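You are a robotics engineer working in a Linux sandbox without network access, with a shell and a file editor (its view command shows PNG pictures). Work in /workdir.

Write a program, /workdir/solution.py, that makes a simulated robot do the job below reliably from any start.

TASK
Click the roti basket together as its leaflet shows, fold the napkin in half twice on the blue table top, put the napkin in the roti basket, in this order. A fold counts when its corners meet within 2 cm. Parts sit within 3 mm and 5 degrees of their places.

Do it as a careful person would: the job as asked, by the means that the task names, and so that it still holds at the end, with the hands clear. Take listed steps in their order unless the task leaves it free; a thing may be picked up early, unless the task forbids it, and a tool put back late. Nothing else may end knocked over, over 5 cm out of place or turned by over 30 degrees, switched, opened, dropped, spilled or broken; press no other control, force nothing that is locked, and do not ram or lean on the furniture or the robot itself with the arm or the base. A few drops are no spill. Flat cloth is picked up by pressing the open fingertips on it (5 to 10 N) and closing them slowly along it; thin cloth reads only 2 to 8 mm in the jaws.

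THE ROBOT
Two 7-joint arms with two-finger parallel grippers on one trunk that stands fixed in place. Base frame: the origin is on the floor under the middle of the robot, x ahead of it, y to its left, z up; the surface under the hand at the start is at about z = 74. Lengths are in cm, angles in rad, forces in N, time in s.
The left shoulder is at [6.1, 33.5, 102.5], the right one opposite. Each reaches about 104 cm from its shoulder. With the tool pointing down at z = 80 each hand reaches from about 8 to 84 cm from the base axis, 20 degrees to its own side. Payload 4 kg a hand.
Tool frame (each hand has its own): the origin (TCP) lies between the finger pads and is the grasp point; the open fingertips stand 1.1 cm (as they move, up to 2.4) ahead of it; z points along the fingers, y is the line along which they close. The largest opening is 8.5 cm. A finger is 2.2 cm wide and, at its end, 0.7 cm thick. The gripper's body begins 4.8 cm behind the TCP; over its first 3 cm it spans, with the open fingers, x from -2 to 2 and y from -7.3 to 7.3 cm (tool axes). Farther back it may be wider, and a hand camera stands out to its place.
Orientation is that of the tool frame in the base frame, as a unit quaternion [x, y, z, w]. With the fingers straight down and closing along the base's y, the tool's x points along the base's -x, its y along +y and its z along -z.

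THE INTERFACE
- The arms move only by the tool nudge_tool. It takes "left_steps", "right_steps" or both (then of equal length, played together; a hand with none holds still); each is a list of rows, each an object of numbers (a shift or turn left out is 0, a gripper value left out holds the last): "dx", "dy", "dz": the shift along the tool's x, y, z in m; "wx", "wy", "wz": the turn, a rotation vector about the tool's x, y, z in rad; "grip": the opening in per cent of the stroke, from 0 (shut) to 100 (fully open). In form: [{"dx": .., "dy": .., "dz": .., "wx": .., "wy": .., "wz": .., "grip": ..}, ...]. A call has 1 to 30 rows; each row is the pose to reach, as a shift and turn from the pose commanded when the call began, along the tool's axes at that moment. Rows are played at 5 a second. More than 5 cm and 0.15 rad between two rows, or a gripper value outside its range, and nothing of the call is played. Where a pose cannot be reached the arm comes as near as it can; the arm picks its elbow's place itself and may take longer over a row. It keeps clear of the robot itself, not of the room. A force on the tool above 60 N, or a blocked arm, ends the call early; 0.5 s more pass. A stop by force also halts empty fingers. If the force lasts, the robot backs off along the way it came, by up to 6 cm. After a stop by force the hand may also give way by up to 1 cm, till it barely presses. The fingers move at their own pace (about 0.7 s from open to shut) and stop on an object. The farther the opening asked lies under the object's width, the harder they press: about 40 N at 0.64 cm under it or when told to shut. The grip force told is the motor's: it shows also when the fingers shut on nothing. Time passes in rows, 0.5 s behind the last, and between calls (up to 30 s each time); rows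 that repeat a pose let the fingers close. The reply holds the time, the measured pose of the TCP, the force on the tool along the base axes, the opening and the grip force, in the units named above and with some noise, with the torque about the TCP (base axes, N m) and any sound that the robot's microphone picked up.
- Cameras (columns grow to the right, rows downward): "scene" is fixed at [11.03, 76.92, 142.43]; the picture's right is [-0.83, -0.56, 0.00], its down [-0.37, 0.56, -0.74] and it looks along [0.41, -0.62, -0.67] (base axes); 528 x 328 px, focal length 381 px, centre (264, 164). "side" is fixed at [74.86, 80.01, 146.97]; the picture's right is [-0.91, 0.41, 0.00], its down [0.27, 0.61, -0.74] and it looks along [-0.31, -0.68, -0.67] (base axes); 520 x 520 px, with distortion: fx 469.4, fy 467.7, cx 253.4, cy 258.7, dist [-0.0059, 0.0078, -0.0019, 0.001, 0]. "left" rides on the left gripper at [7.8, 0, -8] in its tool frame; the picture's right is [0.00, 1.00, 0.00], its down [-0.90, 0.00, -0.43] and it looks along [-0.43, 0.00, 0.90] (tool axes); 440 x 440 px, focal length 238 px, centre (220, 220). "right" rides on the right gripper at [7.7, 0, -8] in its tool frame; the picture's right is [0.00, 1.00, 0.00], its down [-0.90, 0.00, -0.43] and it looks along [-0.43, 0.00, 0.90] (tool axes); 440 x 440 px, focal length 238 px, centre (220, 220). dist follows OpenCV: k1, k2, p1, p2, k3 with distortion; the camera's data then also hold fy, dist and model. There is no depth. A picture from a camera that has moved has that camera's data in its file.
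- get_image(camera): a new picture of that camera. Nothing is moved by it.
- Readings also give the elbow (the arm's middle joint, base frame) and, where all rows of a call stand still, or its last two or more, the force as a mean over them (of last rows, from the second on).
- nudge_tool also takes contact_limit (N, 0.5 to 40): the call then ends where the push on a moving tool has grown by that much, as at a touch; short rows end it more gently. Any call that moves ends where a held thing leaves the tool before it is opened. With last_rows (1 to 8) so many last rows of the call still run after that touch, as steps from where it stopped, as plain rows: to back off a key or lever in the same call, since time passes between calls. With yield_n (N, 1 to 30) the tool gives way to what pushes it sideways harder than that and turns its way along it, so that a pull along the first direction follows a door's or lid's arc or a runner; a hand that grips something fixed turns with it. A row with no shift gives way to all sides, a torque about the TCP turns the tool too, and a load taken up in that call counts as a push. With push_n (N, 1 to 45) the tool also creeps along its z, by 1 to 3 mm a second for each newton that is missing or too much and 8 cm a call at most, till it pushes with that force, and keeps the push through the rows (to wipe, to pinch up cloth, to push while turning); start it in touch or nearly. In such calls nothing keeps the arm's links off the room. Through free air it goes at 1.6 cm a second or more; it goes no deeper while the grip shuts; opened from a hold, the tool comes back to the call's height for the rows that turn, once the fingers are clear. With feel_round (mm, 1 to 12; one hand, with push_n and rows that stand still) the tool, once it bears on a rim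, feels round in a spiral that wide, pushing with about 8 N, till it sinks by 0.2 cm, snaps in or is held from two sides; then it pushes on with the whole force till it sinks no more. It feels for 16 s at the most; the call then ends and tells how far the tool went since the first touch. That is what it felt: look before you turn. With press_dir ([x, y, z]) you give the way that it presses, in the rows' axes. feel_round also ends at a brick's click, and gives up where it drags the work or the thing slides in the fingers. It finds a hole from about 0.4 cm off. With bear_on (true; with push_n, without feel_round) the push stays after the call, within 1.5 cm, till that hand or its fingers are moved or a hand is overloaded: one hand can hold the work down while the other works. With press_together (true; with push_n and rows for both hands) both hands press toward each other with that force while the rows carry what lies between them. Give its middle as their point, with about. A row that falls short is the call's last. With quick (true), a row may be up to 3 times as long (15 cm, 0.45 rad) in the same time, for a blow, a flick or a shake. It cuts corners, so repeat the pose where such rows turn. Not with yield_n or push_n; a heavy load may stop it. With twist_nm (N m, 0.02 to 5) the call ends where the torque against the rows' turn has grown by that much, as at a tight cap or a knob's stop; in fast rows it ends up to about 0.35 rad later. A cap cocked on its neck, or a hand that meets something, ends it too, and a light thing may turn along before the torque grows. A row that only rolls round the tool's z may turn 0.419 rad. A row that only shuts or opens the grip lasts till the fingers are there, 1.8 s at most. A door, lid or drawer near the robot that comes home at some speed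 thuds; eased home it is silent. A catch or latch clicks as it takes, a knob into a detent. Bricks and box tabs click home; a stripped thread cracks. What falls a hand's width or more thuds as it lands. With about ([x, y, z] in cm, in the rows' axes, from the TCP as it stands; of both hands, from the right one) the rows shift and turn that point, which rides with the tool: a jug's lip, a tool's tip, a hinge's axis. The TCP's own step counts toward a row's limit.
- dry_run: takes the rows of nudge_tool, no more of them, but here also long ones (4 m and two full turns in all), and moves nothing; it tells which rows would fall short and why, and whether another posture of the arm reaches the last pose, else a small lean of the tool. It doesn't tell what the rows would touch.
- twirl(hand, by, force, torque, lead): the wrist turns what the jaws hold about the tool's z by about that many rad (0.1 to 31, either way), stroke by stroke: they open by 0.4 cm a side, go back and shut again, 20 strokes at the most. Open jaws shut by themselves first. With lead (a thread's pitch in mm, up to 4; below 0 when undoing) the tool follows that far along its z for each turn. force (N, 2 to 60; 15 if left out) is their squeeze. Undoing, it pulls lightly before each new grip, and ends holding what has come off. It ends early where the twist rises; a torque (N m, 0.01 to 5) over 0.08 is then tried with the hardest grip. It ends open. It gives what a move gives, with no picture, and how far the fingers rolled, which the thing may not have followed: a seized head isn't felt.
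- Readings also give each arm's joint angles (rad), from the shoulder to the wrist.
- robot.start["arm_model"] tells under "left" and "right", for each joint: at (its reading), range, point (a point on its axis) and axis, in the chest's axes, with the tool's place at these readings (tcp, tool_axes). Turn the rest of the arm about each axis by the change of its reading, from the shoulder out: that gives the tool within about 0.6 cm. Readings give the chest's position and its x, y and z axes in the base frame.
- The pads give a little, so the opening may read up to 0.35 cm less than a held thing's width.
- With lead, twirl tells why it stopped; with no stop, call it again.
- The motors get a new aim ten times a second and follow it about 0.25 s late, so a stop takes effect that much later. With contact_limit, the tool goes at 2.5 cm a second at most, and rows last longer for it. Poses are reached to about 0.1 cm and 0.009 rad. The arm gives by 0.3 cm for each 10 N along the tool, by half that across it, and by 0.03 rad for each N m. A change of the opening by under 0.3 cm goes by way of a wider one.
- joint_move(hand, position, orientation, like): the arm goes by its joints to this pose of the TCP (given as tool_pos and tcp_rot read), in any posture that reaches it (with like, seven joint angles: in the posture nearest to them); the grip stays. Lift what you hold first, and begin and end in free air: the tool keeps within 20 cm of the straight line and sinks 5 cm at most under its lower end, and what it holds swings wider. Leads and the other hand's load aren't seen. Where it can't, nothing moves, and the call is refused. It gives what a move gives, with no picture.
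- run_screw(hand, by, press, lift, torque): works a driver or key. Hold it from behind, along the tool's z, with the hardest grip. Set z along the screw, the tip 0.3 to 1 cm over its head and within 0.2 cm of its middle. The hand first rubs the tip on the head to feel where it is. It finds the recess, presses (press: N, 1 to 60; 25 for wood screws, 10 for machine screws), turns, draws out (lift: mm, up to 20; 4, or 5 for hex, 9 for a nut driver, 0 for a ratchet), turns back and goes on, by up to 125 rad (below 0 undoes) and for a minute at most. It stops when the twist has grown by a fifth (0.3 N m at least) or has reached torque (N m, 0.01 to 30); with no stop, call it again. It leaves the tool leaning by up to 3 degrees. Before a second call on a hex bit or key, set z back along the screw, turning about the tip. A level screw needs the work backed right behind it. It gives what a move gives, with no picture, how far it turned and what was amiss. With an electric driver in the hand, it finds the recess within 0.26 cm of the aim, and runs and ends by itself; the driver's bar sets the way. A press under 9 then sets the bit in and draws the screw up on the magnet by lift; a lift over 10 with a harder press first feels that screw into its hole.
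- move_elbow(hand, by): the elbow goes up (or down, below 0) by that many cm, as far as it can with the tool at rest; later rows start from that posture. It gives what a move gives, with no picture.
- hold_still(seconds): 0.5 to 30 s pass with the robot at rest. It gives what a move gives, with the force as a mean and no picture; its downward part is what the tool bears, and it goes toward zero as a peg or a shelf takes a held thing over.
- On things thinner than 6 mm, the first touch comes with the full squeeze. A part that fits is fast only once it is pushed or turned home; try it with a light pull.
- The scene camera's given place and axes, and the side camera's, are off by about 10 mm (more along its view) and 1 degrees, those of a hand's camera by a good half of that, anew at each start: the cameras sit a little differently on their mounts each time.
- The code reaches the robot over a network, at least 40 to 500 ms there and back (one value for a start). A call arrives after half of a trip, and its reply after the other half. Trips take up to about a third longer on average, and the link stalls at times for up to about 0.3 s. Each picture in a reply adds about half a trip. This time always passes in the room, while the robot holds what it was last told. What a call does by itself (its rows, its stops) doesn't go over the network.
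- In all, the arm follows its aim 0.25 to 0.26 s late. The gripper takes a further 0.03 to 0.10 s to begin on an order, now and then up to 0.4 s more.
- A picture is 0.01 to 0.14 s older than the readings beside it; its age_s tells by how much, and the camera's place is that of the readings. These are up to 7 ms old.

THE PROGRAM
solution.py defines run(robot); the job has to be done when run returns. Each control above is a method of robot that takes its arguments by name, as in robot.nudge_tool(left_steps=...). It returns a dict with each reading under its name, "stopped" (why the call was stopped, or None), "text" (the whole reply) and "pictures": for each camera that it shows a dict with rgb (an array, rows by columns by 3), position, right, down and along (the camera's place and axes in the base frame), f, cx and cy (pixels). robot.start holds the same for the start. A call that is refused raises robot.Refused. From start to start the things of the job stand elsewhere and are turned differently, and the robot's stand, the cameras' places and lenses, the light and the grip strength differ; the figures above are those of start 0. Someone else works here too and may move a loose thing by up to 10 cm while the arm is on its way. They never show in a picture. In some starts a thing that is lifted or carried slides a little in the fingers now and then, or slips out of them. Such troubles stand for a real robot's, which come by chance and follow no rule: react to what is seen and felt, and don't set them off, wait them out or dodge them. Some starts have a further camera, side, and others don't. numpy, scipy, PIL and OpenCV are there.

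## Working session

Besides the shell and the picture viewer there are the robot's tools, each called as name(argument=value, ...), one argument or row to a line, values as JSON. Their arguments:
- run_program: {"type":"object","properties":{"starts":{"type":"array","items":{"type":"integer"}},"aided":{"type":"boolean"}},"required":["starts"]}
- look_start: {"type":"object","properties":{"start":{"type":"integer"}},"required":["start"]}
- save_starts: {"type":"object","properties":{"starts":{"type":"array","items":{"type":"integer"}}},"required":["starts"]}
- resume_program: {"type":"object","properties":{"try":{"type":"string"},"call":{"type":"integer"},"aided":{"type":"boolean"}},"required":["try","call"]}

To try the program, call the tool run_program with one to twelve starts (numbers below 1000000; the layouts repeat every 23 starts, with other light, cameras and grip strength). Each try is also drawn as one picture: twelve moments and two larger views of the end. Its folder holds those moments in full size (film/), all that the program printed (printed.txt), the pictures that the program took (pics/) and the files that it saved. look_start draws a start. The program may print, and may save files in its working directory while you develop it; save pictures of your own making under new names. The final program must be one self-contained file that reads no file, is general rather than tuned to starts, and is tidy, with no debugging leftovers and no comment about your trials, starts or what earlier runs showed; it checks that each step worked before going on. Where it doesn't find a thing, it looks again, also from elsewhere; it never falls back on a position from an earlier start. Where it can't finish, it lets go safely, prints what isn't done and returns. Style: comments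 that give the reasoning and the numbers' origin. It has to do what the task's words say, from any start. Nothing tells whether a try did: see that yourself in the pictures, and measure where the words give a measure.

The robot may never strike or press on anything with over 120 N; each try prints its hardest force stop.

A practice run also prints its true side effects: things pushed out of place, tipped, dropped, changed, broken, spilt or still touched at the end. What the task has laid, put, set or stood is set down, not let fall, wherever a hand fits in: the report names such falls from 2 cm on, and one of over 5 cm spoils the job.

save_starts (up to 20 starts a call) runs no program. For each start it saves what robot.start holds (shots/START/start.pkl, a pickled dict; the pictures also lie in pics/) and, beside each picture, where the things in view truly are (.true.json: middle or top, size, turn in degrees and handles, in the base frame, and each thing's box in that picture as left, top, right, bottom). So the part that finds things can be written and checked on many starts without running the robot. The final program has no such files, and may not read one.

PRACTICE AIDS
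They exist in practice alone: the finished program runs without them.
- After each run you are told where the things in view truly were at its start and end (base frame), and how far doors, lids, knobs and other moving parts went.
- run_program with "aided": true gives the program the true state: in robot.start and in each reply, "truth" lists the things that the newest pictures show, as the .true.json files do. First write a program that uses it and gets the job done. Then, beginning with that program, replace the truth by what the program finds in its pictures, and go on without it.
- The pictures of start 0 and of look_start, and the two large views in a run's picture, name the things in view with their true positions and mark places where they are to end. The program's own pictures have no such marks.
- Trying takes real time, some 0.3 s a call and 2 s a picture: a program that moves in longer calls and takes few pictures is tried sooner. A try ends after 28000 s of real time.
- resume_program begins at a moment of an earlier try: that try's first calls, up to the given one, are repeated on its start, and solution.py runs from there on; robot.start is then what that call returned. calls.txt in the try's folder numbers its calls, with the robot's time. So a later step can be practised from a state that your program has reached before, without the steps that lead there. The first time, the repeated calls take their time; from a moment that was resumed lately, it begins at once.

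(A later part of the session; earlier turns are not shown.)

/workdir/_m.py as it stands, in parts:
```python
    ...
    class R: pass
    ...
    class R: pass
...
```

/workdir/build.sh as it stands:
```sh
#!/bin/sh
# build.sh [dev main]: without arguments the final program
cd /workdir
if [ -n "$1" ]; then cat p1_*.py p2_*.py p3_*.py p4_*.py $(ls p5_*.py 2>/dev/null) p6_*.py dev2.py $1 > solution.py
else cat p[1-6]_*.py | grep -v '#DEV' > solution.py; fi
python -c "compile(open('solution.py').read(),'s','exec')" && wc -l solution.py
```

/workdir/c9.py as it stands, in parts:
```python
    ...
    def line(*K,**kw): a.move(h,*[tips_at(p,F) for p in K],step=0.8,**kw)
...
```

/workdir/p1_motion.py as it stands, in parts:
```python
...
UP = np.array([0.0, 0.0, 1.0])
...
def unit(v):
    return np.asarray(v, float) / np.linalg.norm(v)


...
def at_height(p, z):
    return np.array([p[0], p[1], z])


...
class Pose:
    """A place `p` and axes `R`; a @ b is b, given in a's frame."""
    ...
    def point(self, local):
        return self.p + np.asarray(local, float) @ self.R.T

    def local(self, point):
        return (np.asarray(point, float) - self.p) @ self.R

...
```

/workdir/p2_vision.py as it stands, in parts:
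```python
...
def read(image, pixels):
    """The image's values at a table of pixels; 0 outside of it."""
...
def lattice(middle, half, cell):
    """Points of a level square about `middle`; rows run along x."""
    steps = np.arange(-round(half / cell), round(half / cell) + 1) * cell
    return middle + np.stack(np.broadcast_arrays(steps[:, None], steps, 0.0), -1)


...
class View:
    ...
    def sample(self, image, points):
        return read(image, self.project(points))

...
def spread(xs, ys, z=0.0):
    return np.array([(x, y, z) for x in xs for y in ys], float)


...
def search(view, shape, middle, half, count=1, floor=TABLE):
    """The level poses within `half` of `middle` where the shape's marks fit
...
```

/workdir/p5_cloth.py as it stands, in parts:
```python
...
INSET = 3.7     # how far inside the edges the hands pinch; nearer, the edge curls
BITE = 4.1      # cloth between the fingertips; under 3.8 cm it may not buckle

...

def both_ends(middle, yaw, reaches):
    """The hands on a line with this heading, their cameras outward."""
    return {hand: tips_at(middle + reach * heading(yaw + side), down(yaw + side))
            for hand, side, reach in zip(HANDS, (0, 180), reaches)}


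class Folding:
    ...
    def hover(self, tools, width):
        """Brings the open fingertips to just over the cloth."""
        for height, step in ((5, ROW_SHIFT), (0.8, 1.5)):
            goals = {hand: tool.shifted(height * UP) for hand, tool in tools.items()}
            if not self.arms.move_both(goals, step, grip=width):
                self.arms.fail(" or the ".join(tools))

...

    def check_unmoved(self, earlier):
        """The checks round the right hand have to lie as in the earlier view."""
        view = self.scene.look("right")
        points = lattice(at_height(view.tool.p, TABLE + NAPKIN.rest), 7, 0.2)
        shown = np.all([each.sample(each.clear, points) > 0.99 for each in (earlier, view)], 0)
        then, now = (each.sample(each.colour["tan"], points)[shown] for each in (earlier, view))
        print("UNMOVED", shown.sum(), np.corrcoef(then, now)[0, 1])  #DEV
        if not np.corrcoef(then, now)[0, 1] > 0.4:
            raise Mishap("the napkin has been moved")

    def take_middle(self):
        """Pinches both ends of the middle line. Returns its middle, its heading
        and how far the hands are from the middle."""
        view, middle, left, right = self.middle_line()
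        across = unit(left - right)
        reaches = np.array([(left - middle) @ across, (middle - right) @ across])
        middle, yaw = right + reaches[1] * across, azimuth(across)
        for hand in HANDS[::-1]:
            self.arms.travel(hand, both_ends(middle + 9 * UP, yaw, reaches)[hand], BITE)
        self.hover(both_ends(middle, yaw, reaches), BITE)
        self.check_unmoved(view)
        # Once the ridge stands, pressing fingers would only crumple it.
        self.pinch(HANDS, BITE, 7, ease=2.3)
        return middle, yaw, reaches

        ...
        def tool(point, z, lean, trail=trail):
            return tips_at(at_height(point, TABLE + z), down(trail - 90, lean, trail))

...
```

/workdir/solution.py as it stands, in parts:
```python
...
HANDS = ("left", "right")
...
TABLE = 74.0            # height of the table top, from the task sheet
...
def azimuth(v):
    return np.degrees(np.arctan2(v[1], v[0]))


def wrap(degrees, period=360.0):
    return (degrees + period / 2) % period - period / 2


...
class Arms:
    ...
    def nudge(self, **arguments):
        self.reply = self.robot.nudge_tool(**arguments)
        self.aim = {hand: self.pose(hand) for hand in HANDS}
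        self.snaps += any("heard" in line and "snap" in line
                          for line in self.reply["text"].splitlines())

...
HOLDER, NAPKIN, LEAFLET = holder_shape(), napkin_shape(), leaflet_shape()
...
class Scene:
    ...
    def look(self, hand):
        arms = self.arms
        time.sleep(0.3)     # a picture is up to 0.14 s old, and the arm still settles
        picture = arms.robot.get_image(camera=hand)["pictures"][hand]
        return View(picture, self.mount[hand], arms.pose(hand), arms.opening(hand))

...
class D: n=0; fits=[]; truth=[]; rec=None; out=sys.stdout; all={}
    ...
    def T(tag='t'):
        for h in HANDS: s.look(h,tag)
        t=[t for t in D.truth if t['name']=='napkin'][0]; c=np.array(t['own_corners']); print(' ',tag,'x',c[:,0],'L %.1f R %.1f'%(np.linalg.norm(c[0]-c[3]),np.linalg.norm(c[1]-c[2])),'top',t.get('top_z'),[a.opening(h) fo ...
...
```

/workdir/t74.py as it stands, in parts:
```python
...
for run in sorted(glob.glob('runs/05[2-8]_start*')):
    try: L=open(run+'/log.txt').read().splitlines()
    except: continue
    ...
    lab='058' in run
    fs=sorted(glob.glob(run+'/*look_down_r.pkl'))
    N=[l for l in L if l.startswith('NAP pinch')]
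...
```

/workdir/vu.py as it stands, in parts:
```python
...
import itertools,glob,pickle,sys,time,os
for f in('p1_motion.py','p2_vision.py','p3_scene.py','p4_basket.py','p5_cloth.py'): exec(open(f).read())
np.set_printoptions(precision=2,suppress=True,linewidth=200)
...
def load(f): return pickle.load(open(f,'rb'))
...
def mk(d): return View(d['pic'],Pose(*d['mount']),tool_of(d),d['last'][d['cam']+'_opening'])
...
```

View /workdir/m.png

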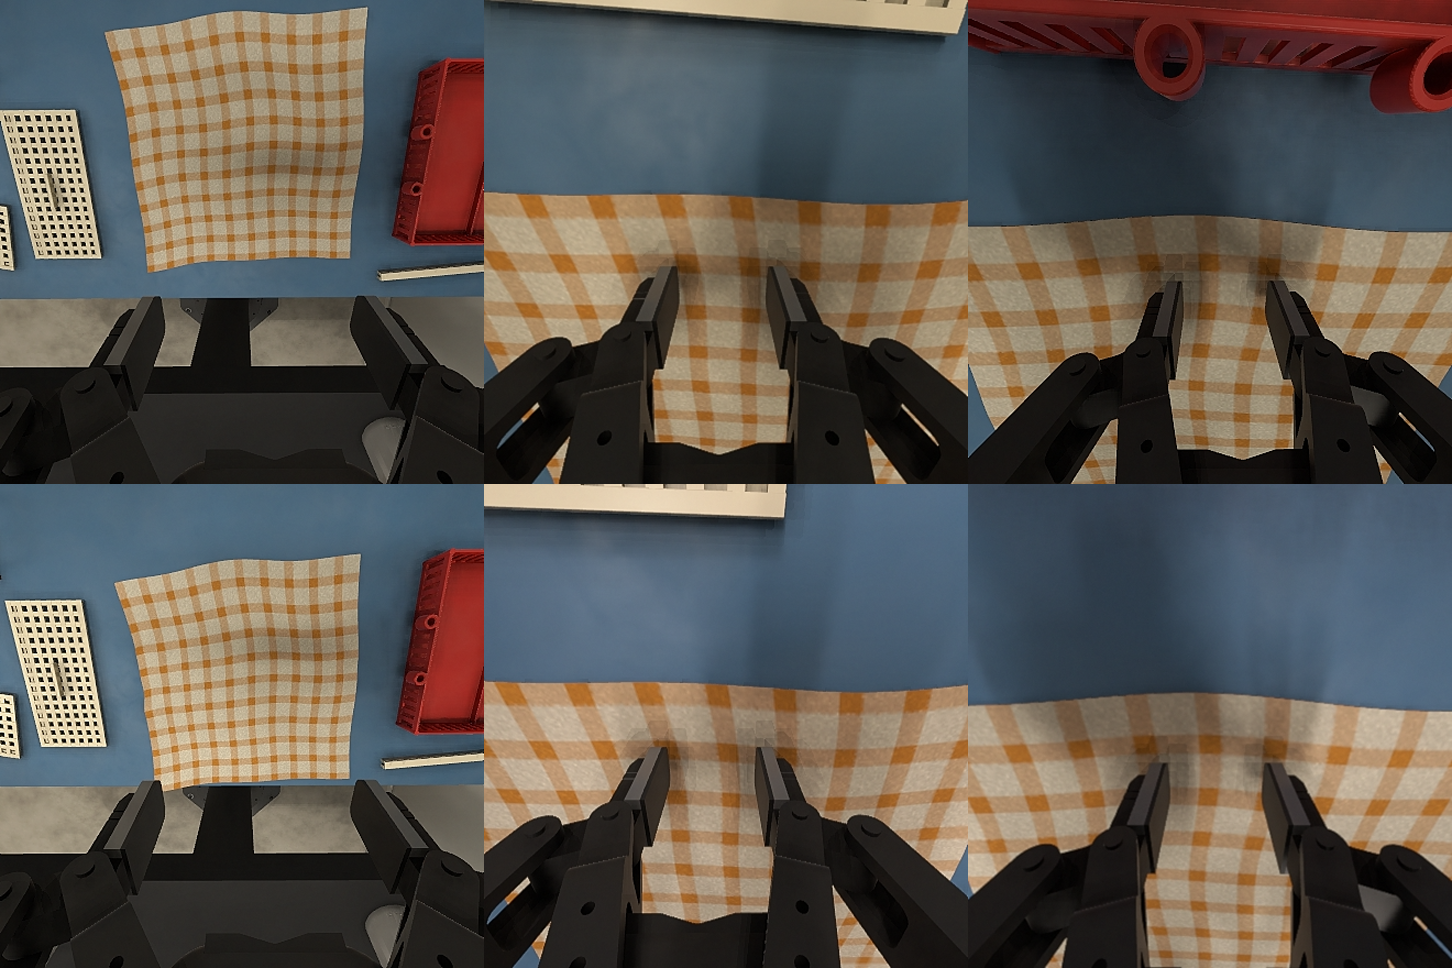

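```bash
cd /workdir; cat > ph.py <<'E'
exec(open('vu.py').read())
import re
def prof(v,p,way,lo,hi,z=74.1):
    s=np.arange(lo,hi,0.05); ac=np.cross(UP,way)
    pts=at_height(p,z)+s[:,None,None]*way+np.arange(-1.4,1.4,0.1)[None,:,None]*ac
    r,g,b=[v.sample(v.rgb[...,i],pts) for i in range(3)]
    return s,((r-b)/(r+b+1)).mean(1),v.sample(v.colour['blue'],pts).mean(1)
for d in sorted(glob.glob('runs/05[3578]_start*')):
    log=open(d+'/log.txt').read()
    m=re.search(r'== napkin \[(.*?)\] \[(.*?)\] \[(.*?)\] err',log)
    if not m: continue
    mid,l,r=[np.array(x.split(),float) for x in m.groups()]
    fs=sorted(glob.glob(d+'/*.pkl')); i=[k for k,f in enumerate(fs) if 'check_unmoved' in f or 'pre0_l' in f]
    if not i: continue
    f=[f for f in fs[:i[0]] if 'look_down' in f][-1]; D=load(f); v=mk(D)
    way=np.cross(unit(l-r),UP); out=[]
    for p in (l,r):
        s,t,bl=prof(v,p,way,-17,17); inside=s[bl<0.5]; k=abs(s)<13
        per=min(np.arange(2.4,3.1,0.005),key=lambda P:-abs(((t[k]-t[k].mean())*np.exp(2j*np.pi*s[k]/P)).sum()))
        ph=np.angle(((t[k]-t[k].mean())*np.exp(2j*np.pi*s[k]/per)).sum())/2/np.pi*per
        k=abs(s)<4.2; ph2=np.angle(((t[k]-t[k].mean())*np.exp(2j*np.pi*s[k]/per)).sum())/2/np.pi*per
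        out.append(f"{inside[0]:6.2f} {inside[-1]:5.2f} P{per:.2f} ph {ph:5.2f} {ph2:5.2f}")
    m=re.search(r'NAP fold1 [\d.]+ (\[\[.*?\]\])',log); mm=''
    if m: c=np.array(eval(m.group(1))); mm=f"A-D {(c[0]-c[3])[:2].round(1)} B-C {(c[1]-c[2])[:2].round(1)}"
    print(d[5:].replace('_start',' ').ljust(8),' | '.join(out),mm)
E
python ph.py
```

```text
057 650  -15.10 15.05 P3.00 ph  0.64  0.71 | -15.15 15.20 P3.02 ph  0.49  0.48 A-D [0.7 0.3] B-C [-0.3  0.2]
057 651  -15.10 15.15 P3.00 ph  0.71  0.78 | -15.20 15.20 P3.02 ph  0.44  0.43 A-D [0.5 0.4] B-C [-0.3  0. ]
057 652  -15.05 15.10 P2.99 ph  0.70  0.77 | -15.20 16.95 P3.01 ph  0.47  0.45 A-D [0.8 0.2] B-C [-0.3  0.1]
057 653  -15.15 15.05 P3.00 ph  0.65  0.73 | -15.20 15.20 P3.02 ph  0.46  0.45 A-D [0.6 0.2] B-C [-0.4  0. ]
057 654  -15.05 16.95 P3.00 ph  0.70  0.77 | -15.20 16.95 P3.02 ph  0.44  0.43 A-D [0.6 0.4] B-C [-0.3  0.1]
057 655  -15.05 15.15 P2.99 ph  0.71  0.78 | -15.20 16.95 P3.02 ph  0.44  0.43 A-D [0.5 0.3] B-C [-0.3  0. ]
057 656  -15.10 15.05 P3.00 ph  0.66  0.74 | -15.15 15.15 P3.02 ph  0.46  0.44 A-D [0.4 0.6] B-C [-0.2 -0.2]
057 657  -15.15 15.10 P3.00 ph  0.65  0.73 | -15.20 15.25 P3.02 ph  0.50  0.50 A-D [0.8 0.2] B-C [-0.3  0.1]
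057 658  -15.15 15.10 P3.00 ph  0.65  0.72 | -15.15 15.20 P3.02 ph  0.49  0.48 A-D [0.7 0.2] B-C [-0.4  0.1]
057 659  -15.10 15.10 P3.00 ph  0.67  0.75 | -15.15 16.95 P3.02 ph  0.52  0.51 A-D [0.8 0.1] B-C [-0.5  0. ]
057 660  -15.20 16.95 P3.00 ph  0.62  0.70 | -15.15 15.25 P3.01 ph  0.51  0.50 A-D [0.5 0.3] B-C [-0.3  0.1]
057 661  -15.15 15.10 P3.00 ph  0.66  0.74 | -15.20 16.95 P3.02 ph  0.50  0.49 A-D [-0.6  1.2] B-C [-0.4  0.9]
058 0    -15.15 15.10 P3.00 ph  0.65  0.73 | -15.20 16.95 P3.02 ph  0.48  0.47 A-D [0.8 0.2] B-C [-0.5  0.1]
058 11   -15.00 15.15 P2.99 ph  0.72  0.79 | -15.20 16.95 P3.02 ph  0.45  0.43 A-D [0.3 0.5] B-C [-0.2  0.1]
058 12   -15.20 15.10 P3.00 ph  0.65  0.72 | -15.25 15.30 P3.02 ph  0.51  0.49 A-D [0.5 0.3] B-C [-0.3  0.1]
058 14   -15.15 15.15 P3.00 ph  0.68  0.75 | -15.20 16.95 P3.02 ph  0.50  0.49 A-D [0.6 0.1] B-C [-0.3  0.1]
058 15   -15.00 15.20 P2.99 ph  0.77  0.84 | -15.25 16.95 P3.02 ph  0.44  0.43 A-D [0.7 0.3] B-C [-0.2  0.2]
058 16   -15.15 16.95 P3.00 ph  0.63  0.71 | -15.15 15.30 P3.02 ph  0.54  0.53 A-D [0.6 0.3] B-C [-0.4 -0.1]
058 19   -15.20 15.15 P3.00 ph  0.68  0.75 | -15.25 16.95 P3.02 ph  0.49  0.48 A-D [0.6 0.2] B-C [-0.3  0.2]
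058 2    -14.85 15.95 P3.04 ph  1.38  1.45 | -15.20 15.15 P3.01 ph  0.46  0.45 
058 4    -15.15 15.10 P3.00 ph  0.66  0.73 | -15.15 15.25 P3.02 ph  0.52  0.52 A-D [0.5 0.2] B-C [-0.3  0.1]
058 5    -15.15 15.10 P3.00 ph  0.66  0.74 | -15.15 15.25 P3.02 ph  0.51  0.50 A-D [0.7 0.3] B-C [-0.3  0.3]
058 7    -15.05 16.95 P2.99 ph  0.70  0.77 | -15.20 15.15 P3.01 ph  0.45  0.44 A-D [0.6 0.3] B-C [-0.4  0.2]
058 8    -15.05 15.10 P3.00 ph  0.71  0.78 | -15.20 16.95 P3.02 ph  0.45  0.44 
```

```bash
cd /workdir; cat > ph2.py <<'E'
exec(open('vu.py').read())
import re
def offset(earlier,view,half=7,z=74.1):
    pts=lattice(at_height(view.tool.p,z),half,0.2); best=[]
    now=view.sample(view.colour['tan'],pts); ok=view.sample(view.clear,pts)>0.99
    for dx in np.arange(-1.4,1.41,0.05):
        for dy in np.arange(-1.2,1.21,0.2):
            q=pts-[dx,dy,0]; sh=ok&(earlier.sample(earlier.clear,q)>0.99)
            best.append((np.corrcoef(earlier.sample(earlier.colour['tan'],q)[sh],now[sh])[0,1],dx,dy))
    return max(best)
def phase(v,z=74.1):
    way=v.tool.R[:,1]*np.sign(v.tool.R[0,1]); ac=v.tool.R[:,0]; s=np.arange(-6,6,0.05)
    pts=at_height(v.tool.p,z)+s[:,None,None]*way+np.arange(1.3,2.8,0.1)[None,:,None]*ac
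    t=v.sample(v.colour['tan'],pts).mean(1); return np.angle(((t-t.mean())*np.exp(2j*np.pi*s/3.0)).sum())/2/np.pi*3
def job(d):
    try: log=open(d+'/log.txt').read()
    except: return
    fs=sorted(glob.glob(d+'/*.pkl')); i=[k for k,f in enumerate(fs) if 'check_unmoved' in f or 'pre0_' in f]
    if not i: return
    e=mk(load([f for f in fs[:i[0]] if 'look_down' in f][-1])); out=[]
    for k in i[:2]:
        if k>i[0]+1: continue
        v=mk(load(fs[k])); out.append(fs[k][-5]+' c %.2f dx %5.2f dy %5.2f'%offset(e,v)+' ph %5.2f'%phase(v))
    m=re.search(r'NAP fold1 [\d.]+ (\[\[.*?\]\])',log); mm=''
    if m: c=np.array(eval(m.group(1))); mm=f"A-D {(c[0]-c[3])[:2].round(1)} B-C {(c[1]-c[2])[:2].round(1)}"
    m=re.search(r'== napkin.*err \[(.*?)\]',log)
    return ' '.join([d[5:].replace('_start',' ').ljust(8),' | '.join(out),mm,m.group(1)[:11] if m else ''])
from multiprocessing import Pool
cv2.setNumThreads(1)
with Pool(4) as p:
    for r in p.map(job,sorted(glob.glob('runs/05[3578]_start*'))+['runs/070_start627','runs/071_start8']):
        if r: print(r)
E
OMP_NUM_THREADS=1 timeout 200 python ph2.py
```

```text
057 650  r c 0.96 dx  0.05 dy -0.00 ph  0.50 A-D [0.7 0.3] B-C [-0.3  0.2] -0.15 -0.12
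057 651  r c 0.92 dx -0.05 dy -0.00 ph  0.35 A-D [0.5 0.4] B-C [-0.3  0. ]  0.07 -0.02
057 652  r c 0.88 dx  0.10 dy -0.00 ph  0.67 A-D [0.8 0.2] B-C [-0.3  0.1] -0.08  0.01
057 653  r c 0.91 dx  0.05 dy -0.00 ph  0.48 A-D [0.6 0.2] B-C [-0.4  0. ] -0.28 -0.07
057 654  r c 0.93 dx  0.00 dy -0.00 ph  0.43 A-D [0.6 0.4] B-C [-0.3  0.1] -0.21 -0.04
057 655  r c 0.89 dx  0.00 dy -0.00 ph  0.45 A-D [0.5 0.3] B-C [-0.3  0. ] -0.01  0.04
057 656  r c 0.94 dx -0.05 dy -0.00 ph  0.38 A-D [0.4 0.6] B-C [-0.2 -0.2] -0.02  0.11
057 657  r c 0.90 dx  0.00 dy -0.00 ph  0.29 A-D [0.8 0.2] B-C [-0.3  0.1] -0.04 -0.04
057 658  r c 0.92 dx  0.05 dy -0.00 ph  0.78 A-D [0.7 0.2] B-C [-0.4  0.1] -0.15  0.15
057 659  r c 0.94 dx  0.00 dy -0.00 ph  0.53 A-D [0.8 0.1] B-C [-0.5  0. ] -0.13 -0.03
057 660  r c 0.90 dx  0.00 dy -0.00 ph  0.59 A-D [0.5 0.3] B-C [-0.3  0.1]  0.07  0.19
057 661  r c 0.89 dx -0.05 dy -0.00 ph  0.56 A-D [-0.6  1.2] B-C [-0.4  0.9] -0.07  0.2 
058 0    l c 0.92 dx -0.05 dy -0.20 ph  0.37 | r c 0.94 dx  0.05 dy -0.00 ph  0.36 A-D [0.8 0.2] B-C [-0.5  0.1] -0.06 -0.01
058 11   l c 0.95 dx -0.15 dy  0.20 ph  0.38 | r c 0.91 dx  0.00 dy -0.00 ph  0.33 A-D [0.3 0.5] B-C [-0.2  0.1] -0.03 -0.11
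058 12   l c 0.91 dx -0.15 dy -0.20 ph  0.16 | r c 0.91 dx -0.05 dy -0.00 ph  0.54 A-D [0.5 0.3] B-C [-0.3  0.1] -0.03  0.06
058 14   l c 0.87 dx  0.15 dy -0.20 ph  0.29 | r c 0.93 dx  0.00 dy -0.00 ph  0.85 A-D [0.6 0.1] B-C [-0.3  0.1] -0.14  0.05
058 15   l c 0.91 dx  0.10 dy  0.20 ph  0.70 | r c 0.95 dx  0.05 dy -0.00 ph  0.33 A-D [0.7 0.3] B-C [-0.2  0.2] -0.2  -0.08
058 16   l c 0.89 dx  0.15 dy  0.20 ph  0.75 | r c 0.90 dx  0.00 dy -0.00 ph  0.49 A-D [0.6 0.3] B-C [-0.4 -0.1] -0.06  0.  
058 19   l c 0.92 dx -0.10 dy -0.20 ph  0.27 | r c 0.89 dx  0.00 dy -0.00 ph  0.30 A-D [0.6 0.2] B-C [-0.3  0.2] -0.02  0.18
058 2    l c 0.75 dx  0.00 dy -0.60 ph  0.54 | r c 0.96 dx  0.00 dy -0.00 ph  0.58  -0.31  0.47
058 4    l c 0.91 dx -0.05 dy -0.20 ph  0.49 | r c 0.94 dx  0.00 dy -0.00 ph  0.17 A-D [0.5 0.2] B-C [-0.3  0.1] -0.1   0.12
058 5    l c 0.90 dx  0.05 dy -0.20 ph  0.73 | r c 0.96 dx -0.05 dy -0.00 ph  0.55 A-D [0.7 0.3] B-C [-0.3  0.3] -0.06  0.12
058 7    l c 0.92 dx  0.00 dy -0.20 ph  0.40 | r c 0.92 dx  0.05 dy -0.00 ph  0.60 A-D [0.6 0.3] B-C [-0.4  0.2] -0.02  0.15
058 8    l c 0.95 dx  0.15 dy -0.20 ph  1.04 | r c 0.93 dx  0.05 dy -0.00 ph  0.72  -0.19  0.02
070 627  r c 0.93 dx  0.05 dy -0.00 ph  0.47  
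071 8    r c 0.93 dx  0.10 dy -0.00 ph  0.36  
```

```bash
cd /workdir; cat > ph3.py <<'E'
exec(open('vu.py').read())
def phase(v,tool,lo,hi,half=1.5):
    P=Pose(at_height(tool.p,74.1),tool.R); ys=np.arange(-half+0.025,half,0.05)
    pts=P.point(spread(np.arange(lo,hi+.01,0.1),ys))
    r,_,b=v.sample(v.rgb,pts).T if 0 else [v.sample(v.rgb[...,i],pts) for i in range(3)]
    t=(r-b)/(r+b); w=((t-t.mean())*np.exp(2j*np.pi*P.local(pts)[:,1]*np.sign(tool.R[0,1])/3)).mean()
    return np.angle(w)/2/np.pi*3,abs(w),v.sample(v.clear,pts).min()
for d in sorted(glob.glob('runs/05[78]_start*'))+['runs/070_start627','runs/071_start8']:
    out=[]
    for f in sorted(glob.glob(d+'/*pre0_*.pkl')+glob.glob(d+'/*check_unmoved*.pkl'))[:2]:
        v=mk(load(f)); out.append(f[-5]+' '+' '.join('%5.2f/%.3f/%.0f'%phase(v,v.tool,*a) for a in((-1,1),(-0.5,2),(1.3,2.8))))
    print(d[5:].ljust(13),' | '.join(out))
E
python ph3.py; grep -n "def read" -A8 p2_vision.py; ls runs/053_start507 runs/055_start627 | grep -c pkl; sed -n 34,46p runs/058_start8/calls.txt | cut -c1-150
```

```text
057_start650  r  0.47/0.048/1  0.49/0.063/1  0.53/0.055/1
057_start651  r  0.32/0.042/1  0.34/0.058/1  0.38/0.054/1
057_start652  r  0.64/0.057/1  0.65/0.061/1  0.71/0.041/1
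057_start653  r  0.45/0.046/1  0.47/0.061/1  0.52/0.055/1
057_start654  r  0.43/0.042/1  0.43/0.058/1  0.46/0.055/1
057_start655  r  0.42/0.044/1  0.44/0.058/1  0.49/0.052/1
057_start656  r  0.39/0.037/1  0.39/0.060/1  0.42/0.069/1
057_start657  r  0.23/0.050/1  0.26/0.059/1  0.33/0.045/1
057_start658  r  0.74/0.051/1  0.75/0.061/1  0.80/0.049/1
057_start659  r  0.52/0.044/1  0.53/0.060/1  0.57/0.055/1
057_start660  r  0.57/0.038/1  0.56/0.056/1  0.60/0.057/1
057_start661  r  0.55/0.041/1  0.56/0.060/1  0.60/0.059/1
058_start0    l  0.74/0.065/1  0.67/0.058/1  0.44/0.054/1 | r  0.31/0.046/1  0.33/0.059/1  0.39/0.051/1
058_start11   l  0.74/0.067/1  0.68/0.059/1  0.44/0.049/1 | r  0.31/0.046/1  0.32/0.057/1  0.36/0.047/1
058_start12   l  0.56/0.069/1  0.48/0.055/1  0.24/0.063/1 | r  0.55/0.038/1  0.54/0.056/1  0.56/0.058/1
058_start14   l  0.65/0.066/1  0.59/0.060/1  0.37/0.043/1 | r  0.79/0.058/1  0.80/0.061/1  0.86/0.041/1
058_start15   l  1.01/0.066/1  0.95/0.060/1  0.73/0.047/1 | r  0.37/0.037/1  0.36/0.058/1  0.38/0.061/1
058_start16   l  1.08/0.068/1  1.02/0.061/1  0.78/0.050/1 | r  0.54/0.035/1  0.50/0.057/1  0.50/0.065/1
058_start19   l  0.67/0.064/1  0.58/0.049/1  0.32/0.064/1 | r  0.25/0.049/1  0.27/0.056/1  0.33/0.042/1
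058_start2    l  1.13/0.063/1  1.15/0.046/1  1.19/0.007/1 | r  0.59/0.058/1  0.60/0.061/1  0.63/0.039/1
058_start4    l  0.86/0.066/1  0.78/0.056/1  0.54/0.059/1 | r  0.21/0.038/1  0.21/0.058/1  0.24/0.060/1
058_start5    l  1.10/0.066/1  1.03/0.057/1  0.76/0.056/1 | r  0.53/0.044/1  0.53/0.064/1  0.58/0.063/1
058_start7    l  0.79/0.069/1  0.70/0.055/1  0.45/0.065/1 | r  0.57/0.045/1  0.58/0.058/1  0.62/0.051/1
058_start8    l  1.39/0.068/1  1.32/0.060/1  1.03/0.043/1 | r  0.72/0.045/1  0.72/0.063/1  0.73/0.061/1
070_start627  r  0.39/0.054/1  0.45/0.055/1  0.51/0.037/1
071_start8    r  0.45/0.049/1  0.44/0.063/1  0.43/0.055/1
15:def read(image, pixels):
16-    """The image's values at a table of pixels; 0 outside of it."""
17-    table = np.clip(pixels, -9, 9999).astype(np.float32).reshape(-1, *pixels.shape[-2:])
18-    if not table.size:
19-        return np.zeros(pixels.shape[:-1])
20-    values = cv2.remap(image, table[..., 0], table[..., 1], cv2.INTER_LINEAR)
21-    return values.reshape(pixels.shape[:-1] + image.shape[2:])
22-
23-
147
34 79.1 s nudge_tool
35 80.0 s nudge_tool
36 81.4 s nudge_tool
37 81.8 s get_image
38 82.3 s get_image
39 84.7 s nudge_tool
40 87.8 s nudge_tool
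41 88.0 s get_image
42 88.9 s nudge_tool
43 111.0 s nudge_tool
44 112.0 s nudge_tool
45 112.4 s get_image
46 113.0 s get_image
```

```bash
cd /workdir; mkdir -p bak7; cp p[1-6]_*.py bak7/; python - <<'E'
s=open('p5_cloth.py').read()
a='def both_ends(middle, yaw, reaches):'
s=s.replace(a,'''def stripe_offset(view, tool):
    """How far along the tool's y the middle of the nearest orange stripe lies."""
    strip = spread(np.arange(-0.5, 2, 0.1), np.linspace(-CHECK, CHECK, 60, endpoint=False) / 2)
    under = Pose(at_height(tool.p, TABLE + NAPKIN.rest), tool.R)
    red, _, blue = view.sample(view.rgb, under.point(strip)).T
    wave = ((red - blue) / (red + blue + 1)) @ np.exp(2j * np.pi * strip[:, 1] / CHECK)
    return CHECK * np.angle(wave) / (2 * np.pi)


'''+a)
a='BITE = 4.1 '
s=s.replace(a,'CHECK = 3.0     # the pattern repeats ten times a side; a third of it is orange\n'+a)
a='    def take_middle(self):'
s=s.replace(a,'''    def centre(self, earlier, tools):
        """The hands come down some mm off their places `tools`, and from about
        0.6 cm off the ridge forms beside the middle line. That line runs along
        a stripe's edge, to which each hand sets itself by its own close view."""
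        edges = {hand: np.sign(stripe_offset(earlier, tools[hand])) * CHECK / 6 for hand in HANDS}
        for _ in range(3):
            views = {hand: self.scene.look(hand) for hand in HANDS}
            misses = {hand: wrap(stripe_offset(view, view.tool) - edges[hand], CHECK)
                      for hand, view in views.items()}
            print("CENTRE", edges, misses)  #DEV
            if max(map(abs, misses.values())) < 0.12:
                break
            self.arms.nudge(**{hand + "_steps": [{"dy": float(miss) / 100}] * 2
                               for hand, miss in misses.items()})

'''+a)
a='''        self.hover(both_ends(middle, yaw, reaches), BITE)
        self.check_unmoved(view)
'''
assert a in s
s=s.replace(a,'''        tools = both_ends(middle, yaw, reaches)
        self.hover(tools, BITE)
        self.check_unmoved(view)
        self.centre(view, tools)
''')
open('p5_cloth.py','w').write(s)
E
cat > ph4.py <<'E'
exec(open('vu.py').read())
import re
for d in sorted(glob.glob('runs/058_start*')):
    log=open(d+'/log.txt').read(); m=re.search(r'== napkin \[(.*?)\] \[(.*?)\] \[(.*?)\] err',log); mid,l,r=[np.array(x.split(),float) for x in m.groups()]
    e=mk(load(sorted(glob.glob(d+'/*look_down*.pkl'))[0])); T=both_ends((l+r)/2,azimuth(l-r),[np.linalg.norm(l-r)/2]*2); o=[]
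    for h in HANDS:
        v=mk(load(glob.glob(d+f'/*pre0_{h[0]}.pkl')[0])); o+=[stripe_offset(e,T[h]),stripe_offset(v,v.tool)]
    print(d[5:],np.array(o))
E
python ph4.py; sh build.sh; grep -c DEV solution.py; awk 'length>100' solution.py; python -m pyflakes solution.py 2>&1 | head
```

```text
058_start0 [ 0.66  0.68 -0.42 -0.33]
058_start11 [ 0.73  0.69 -0.4  -0.32]
058_start12 [ 0.65  0.49 -0.46 -0.54]
058_start14 [ 0.68  0.59 -0.45 -0.8 ]
058_start15 [ 0.79  0.96 -0.38 -0.35]
058_start16 [ 0.65  1.03 -0.5  -0.49]
058_start19 [ 0.68  0.58 -0.44 -0.26]
058_start2 [ 1.35  1.14 -0.39 -0.6 ]
058_start4 [ 0.66  0.79 -0.48 -0.21]
058_start5 [ 0.66  1.04 -0.46 -0.53]
058_start7 [ 0.72  0.71 -0.4  -0.57]
058_start8 [ 0.73  1.33 -0.4  -0.72]
2115 solution.py
0
python3.13: No module named pyflakes
```

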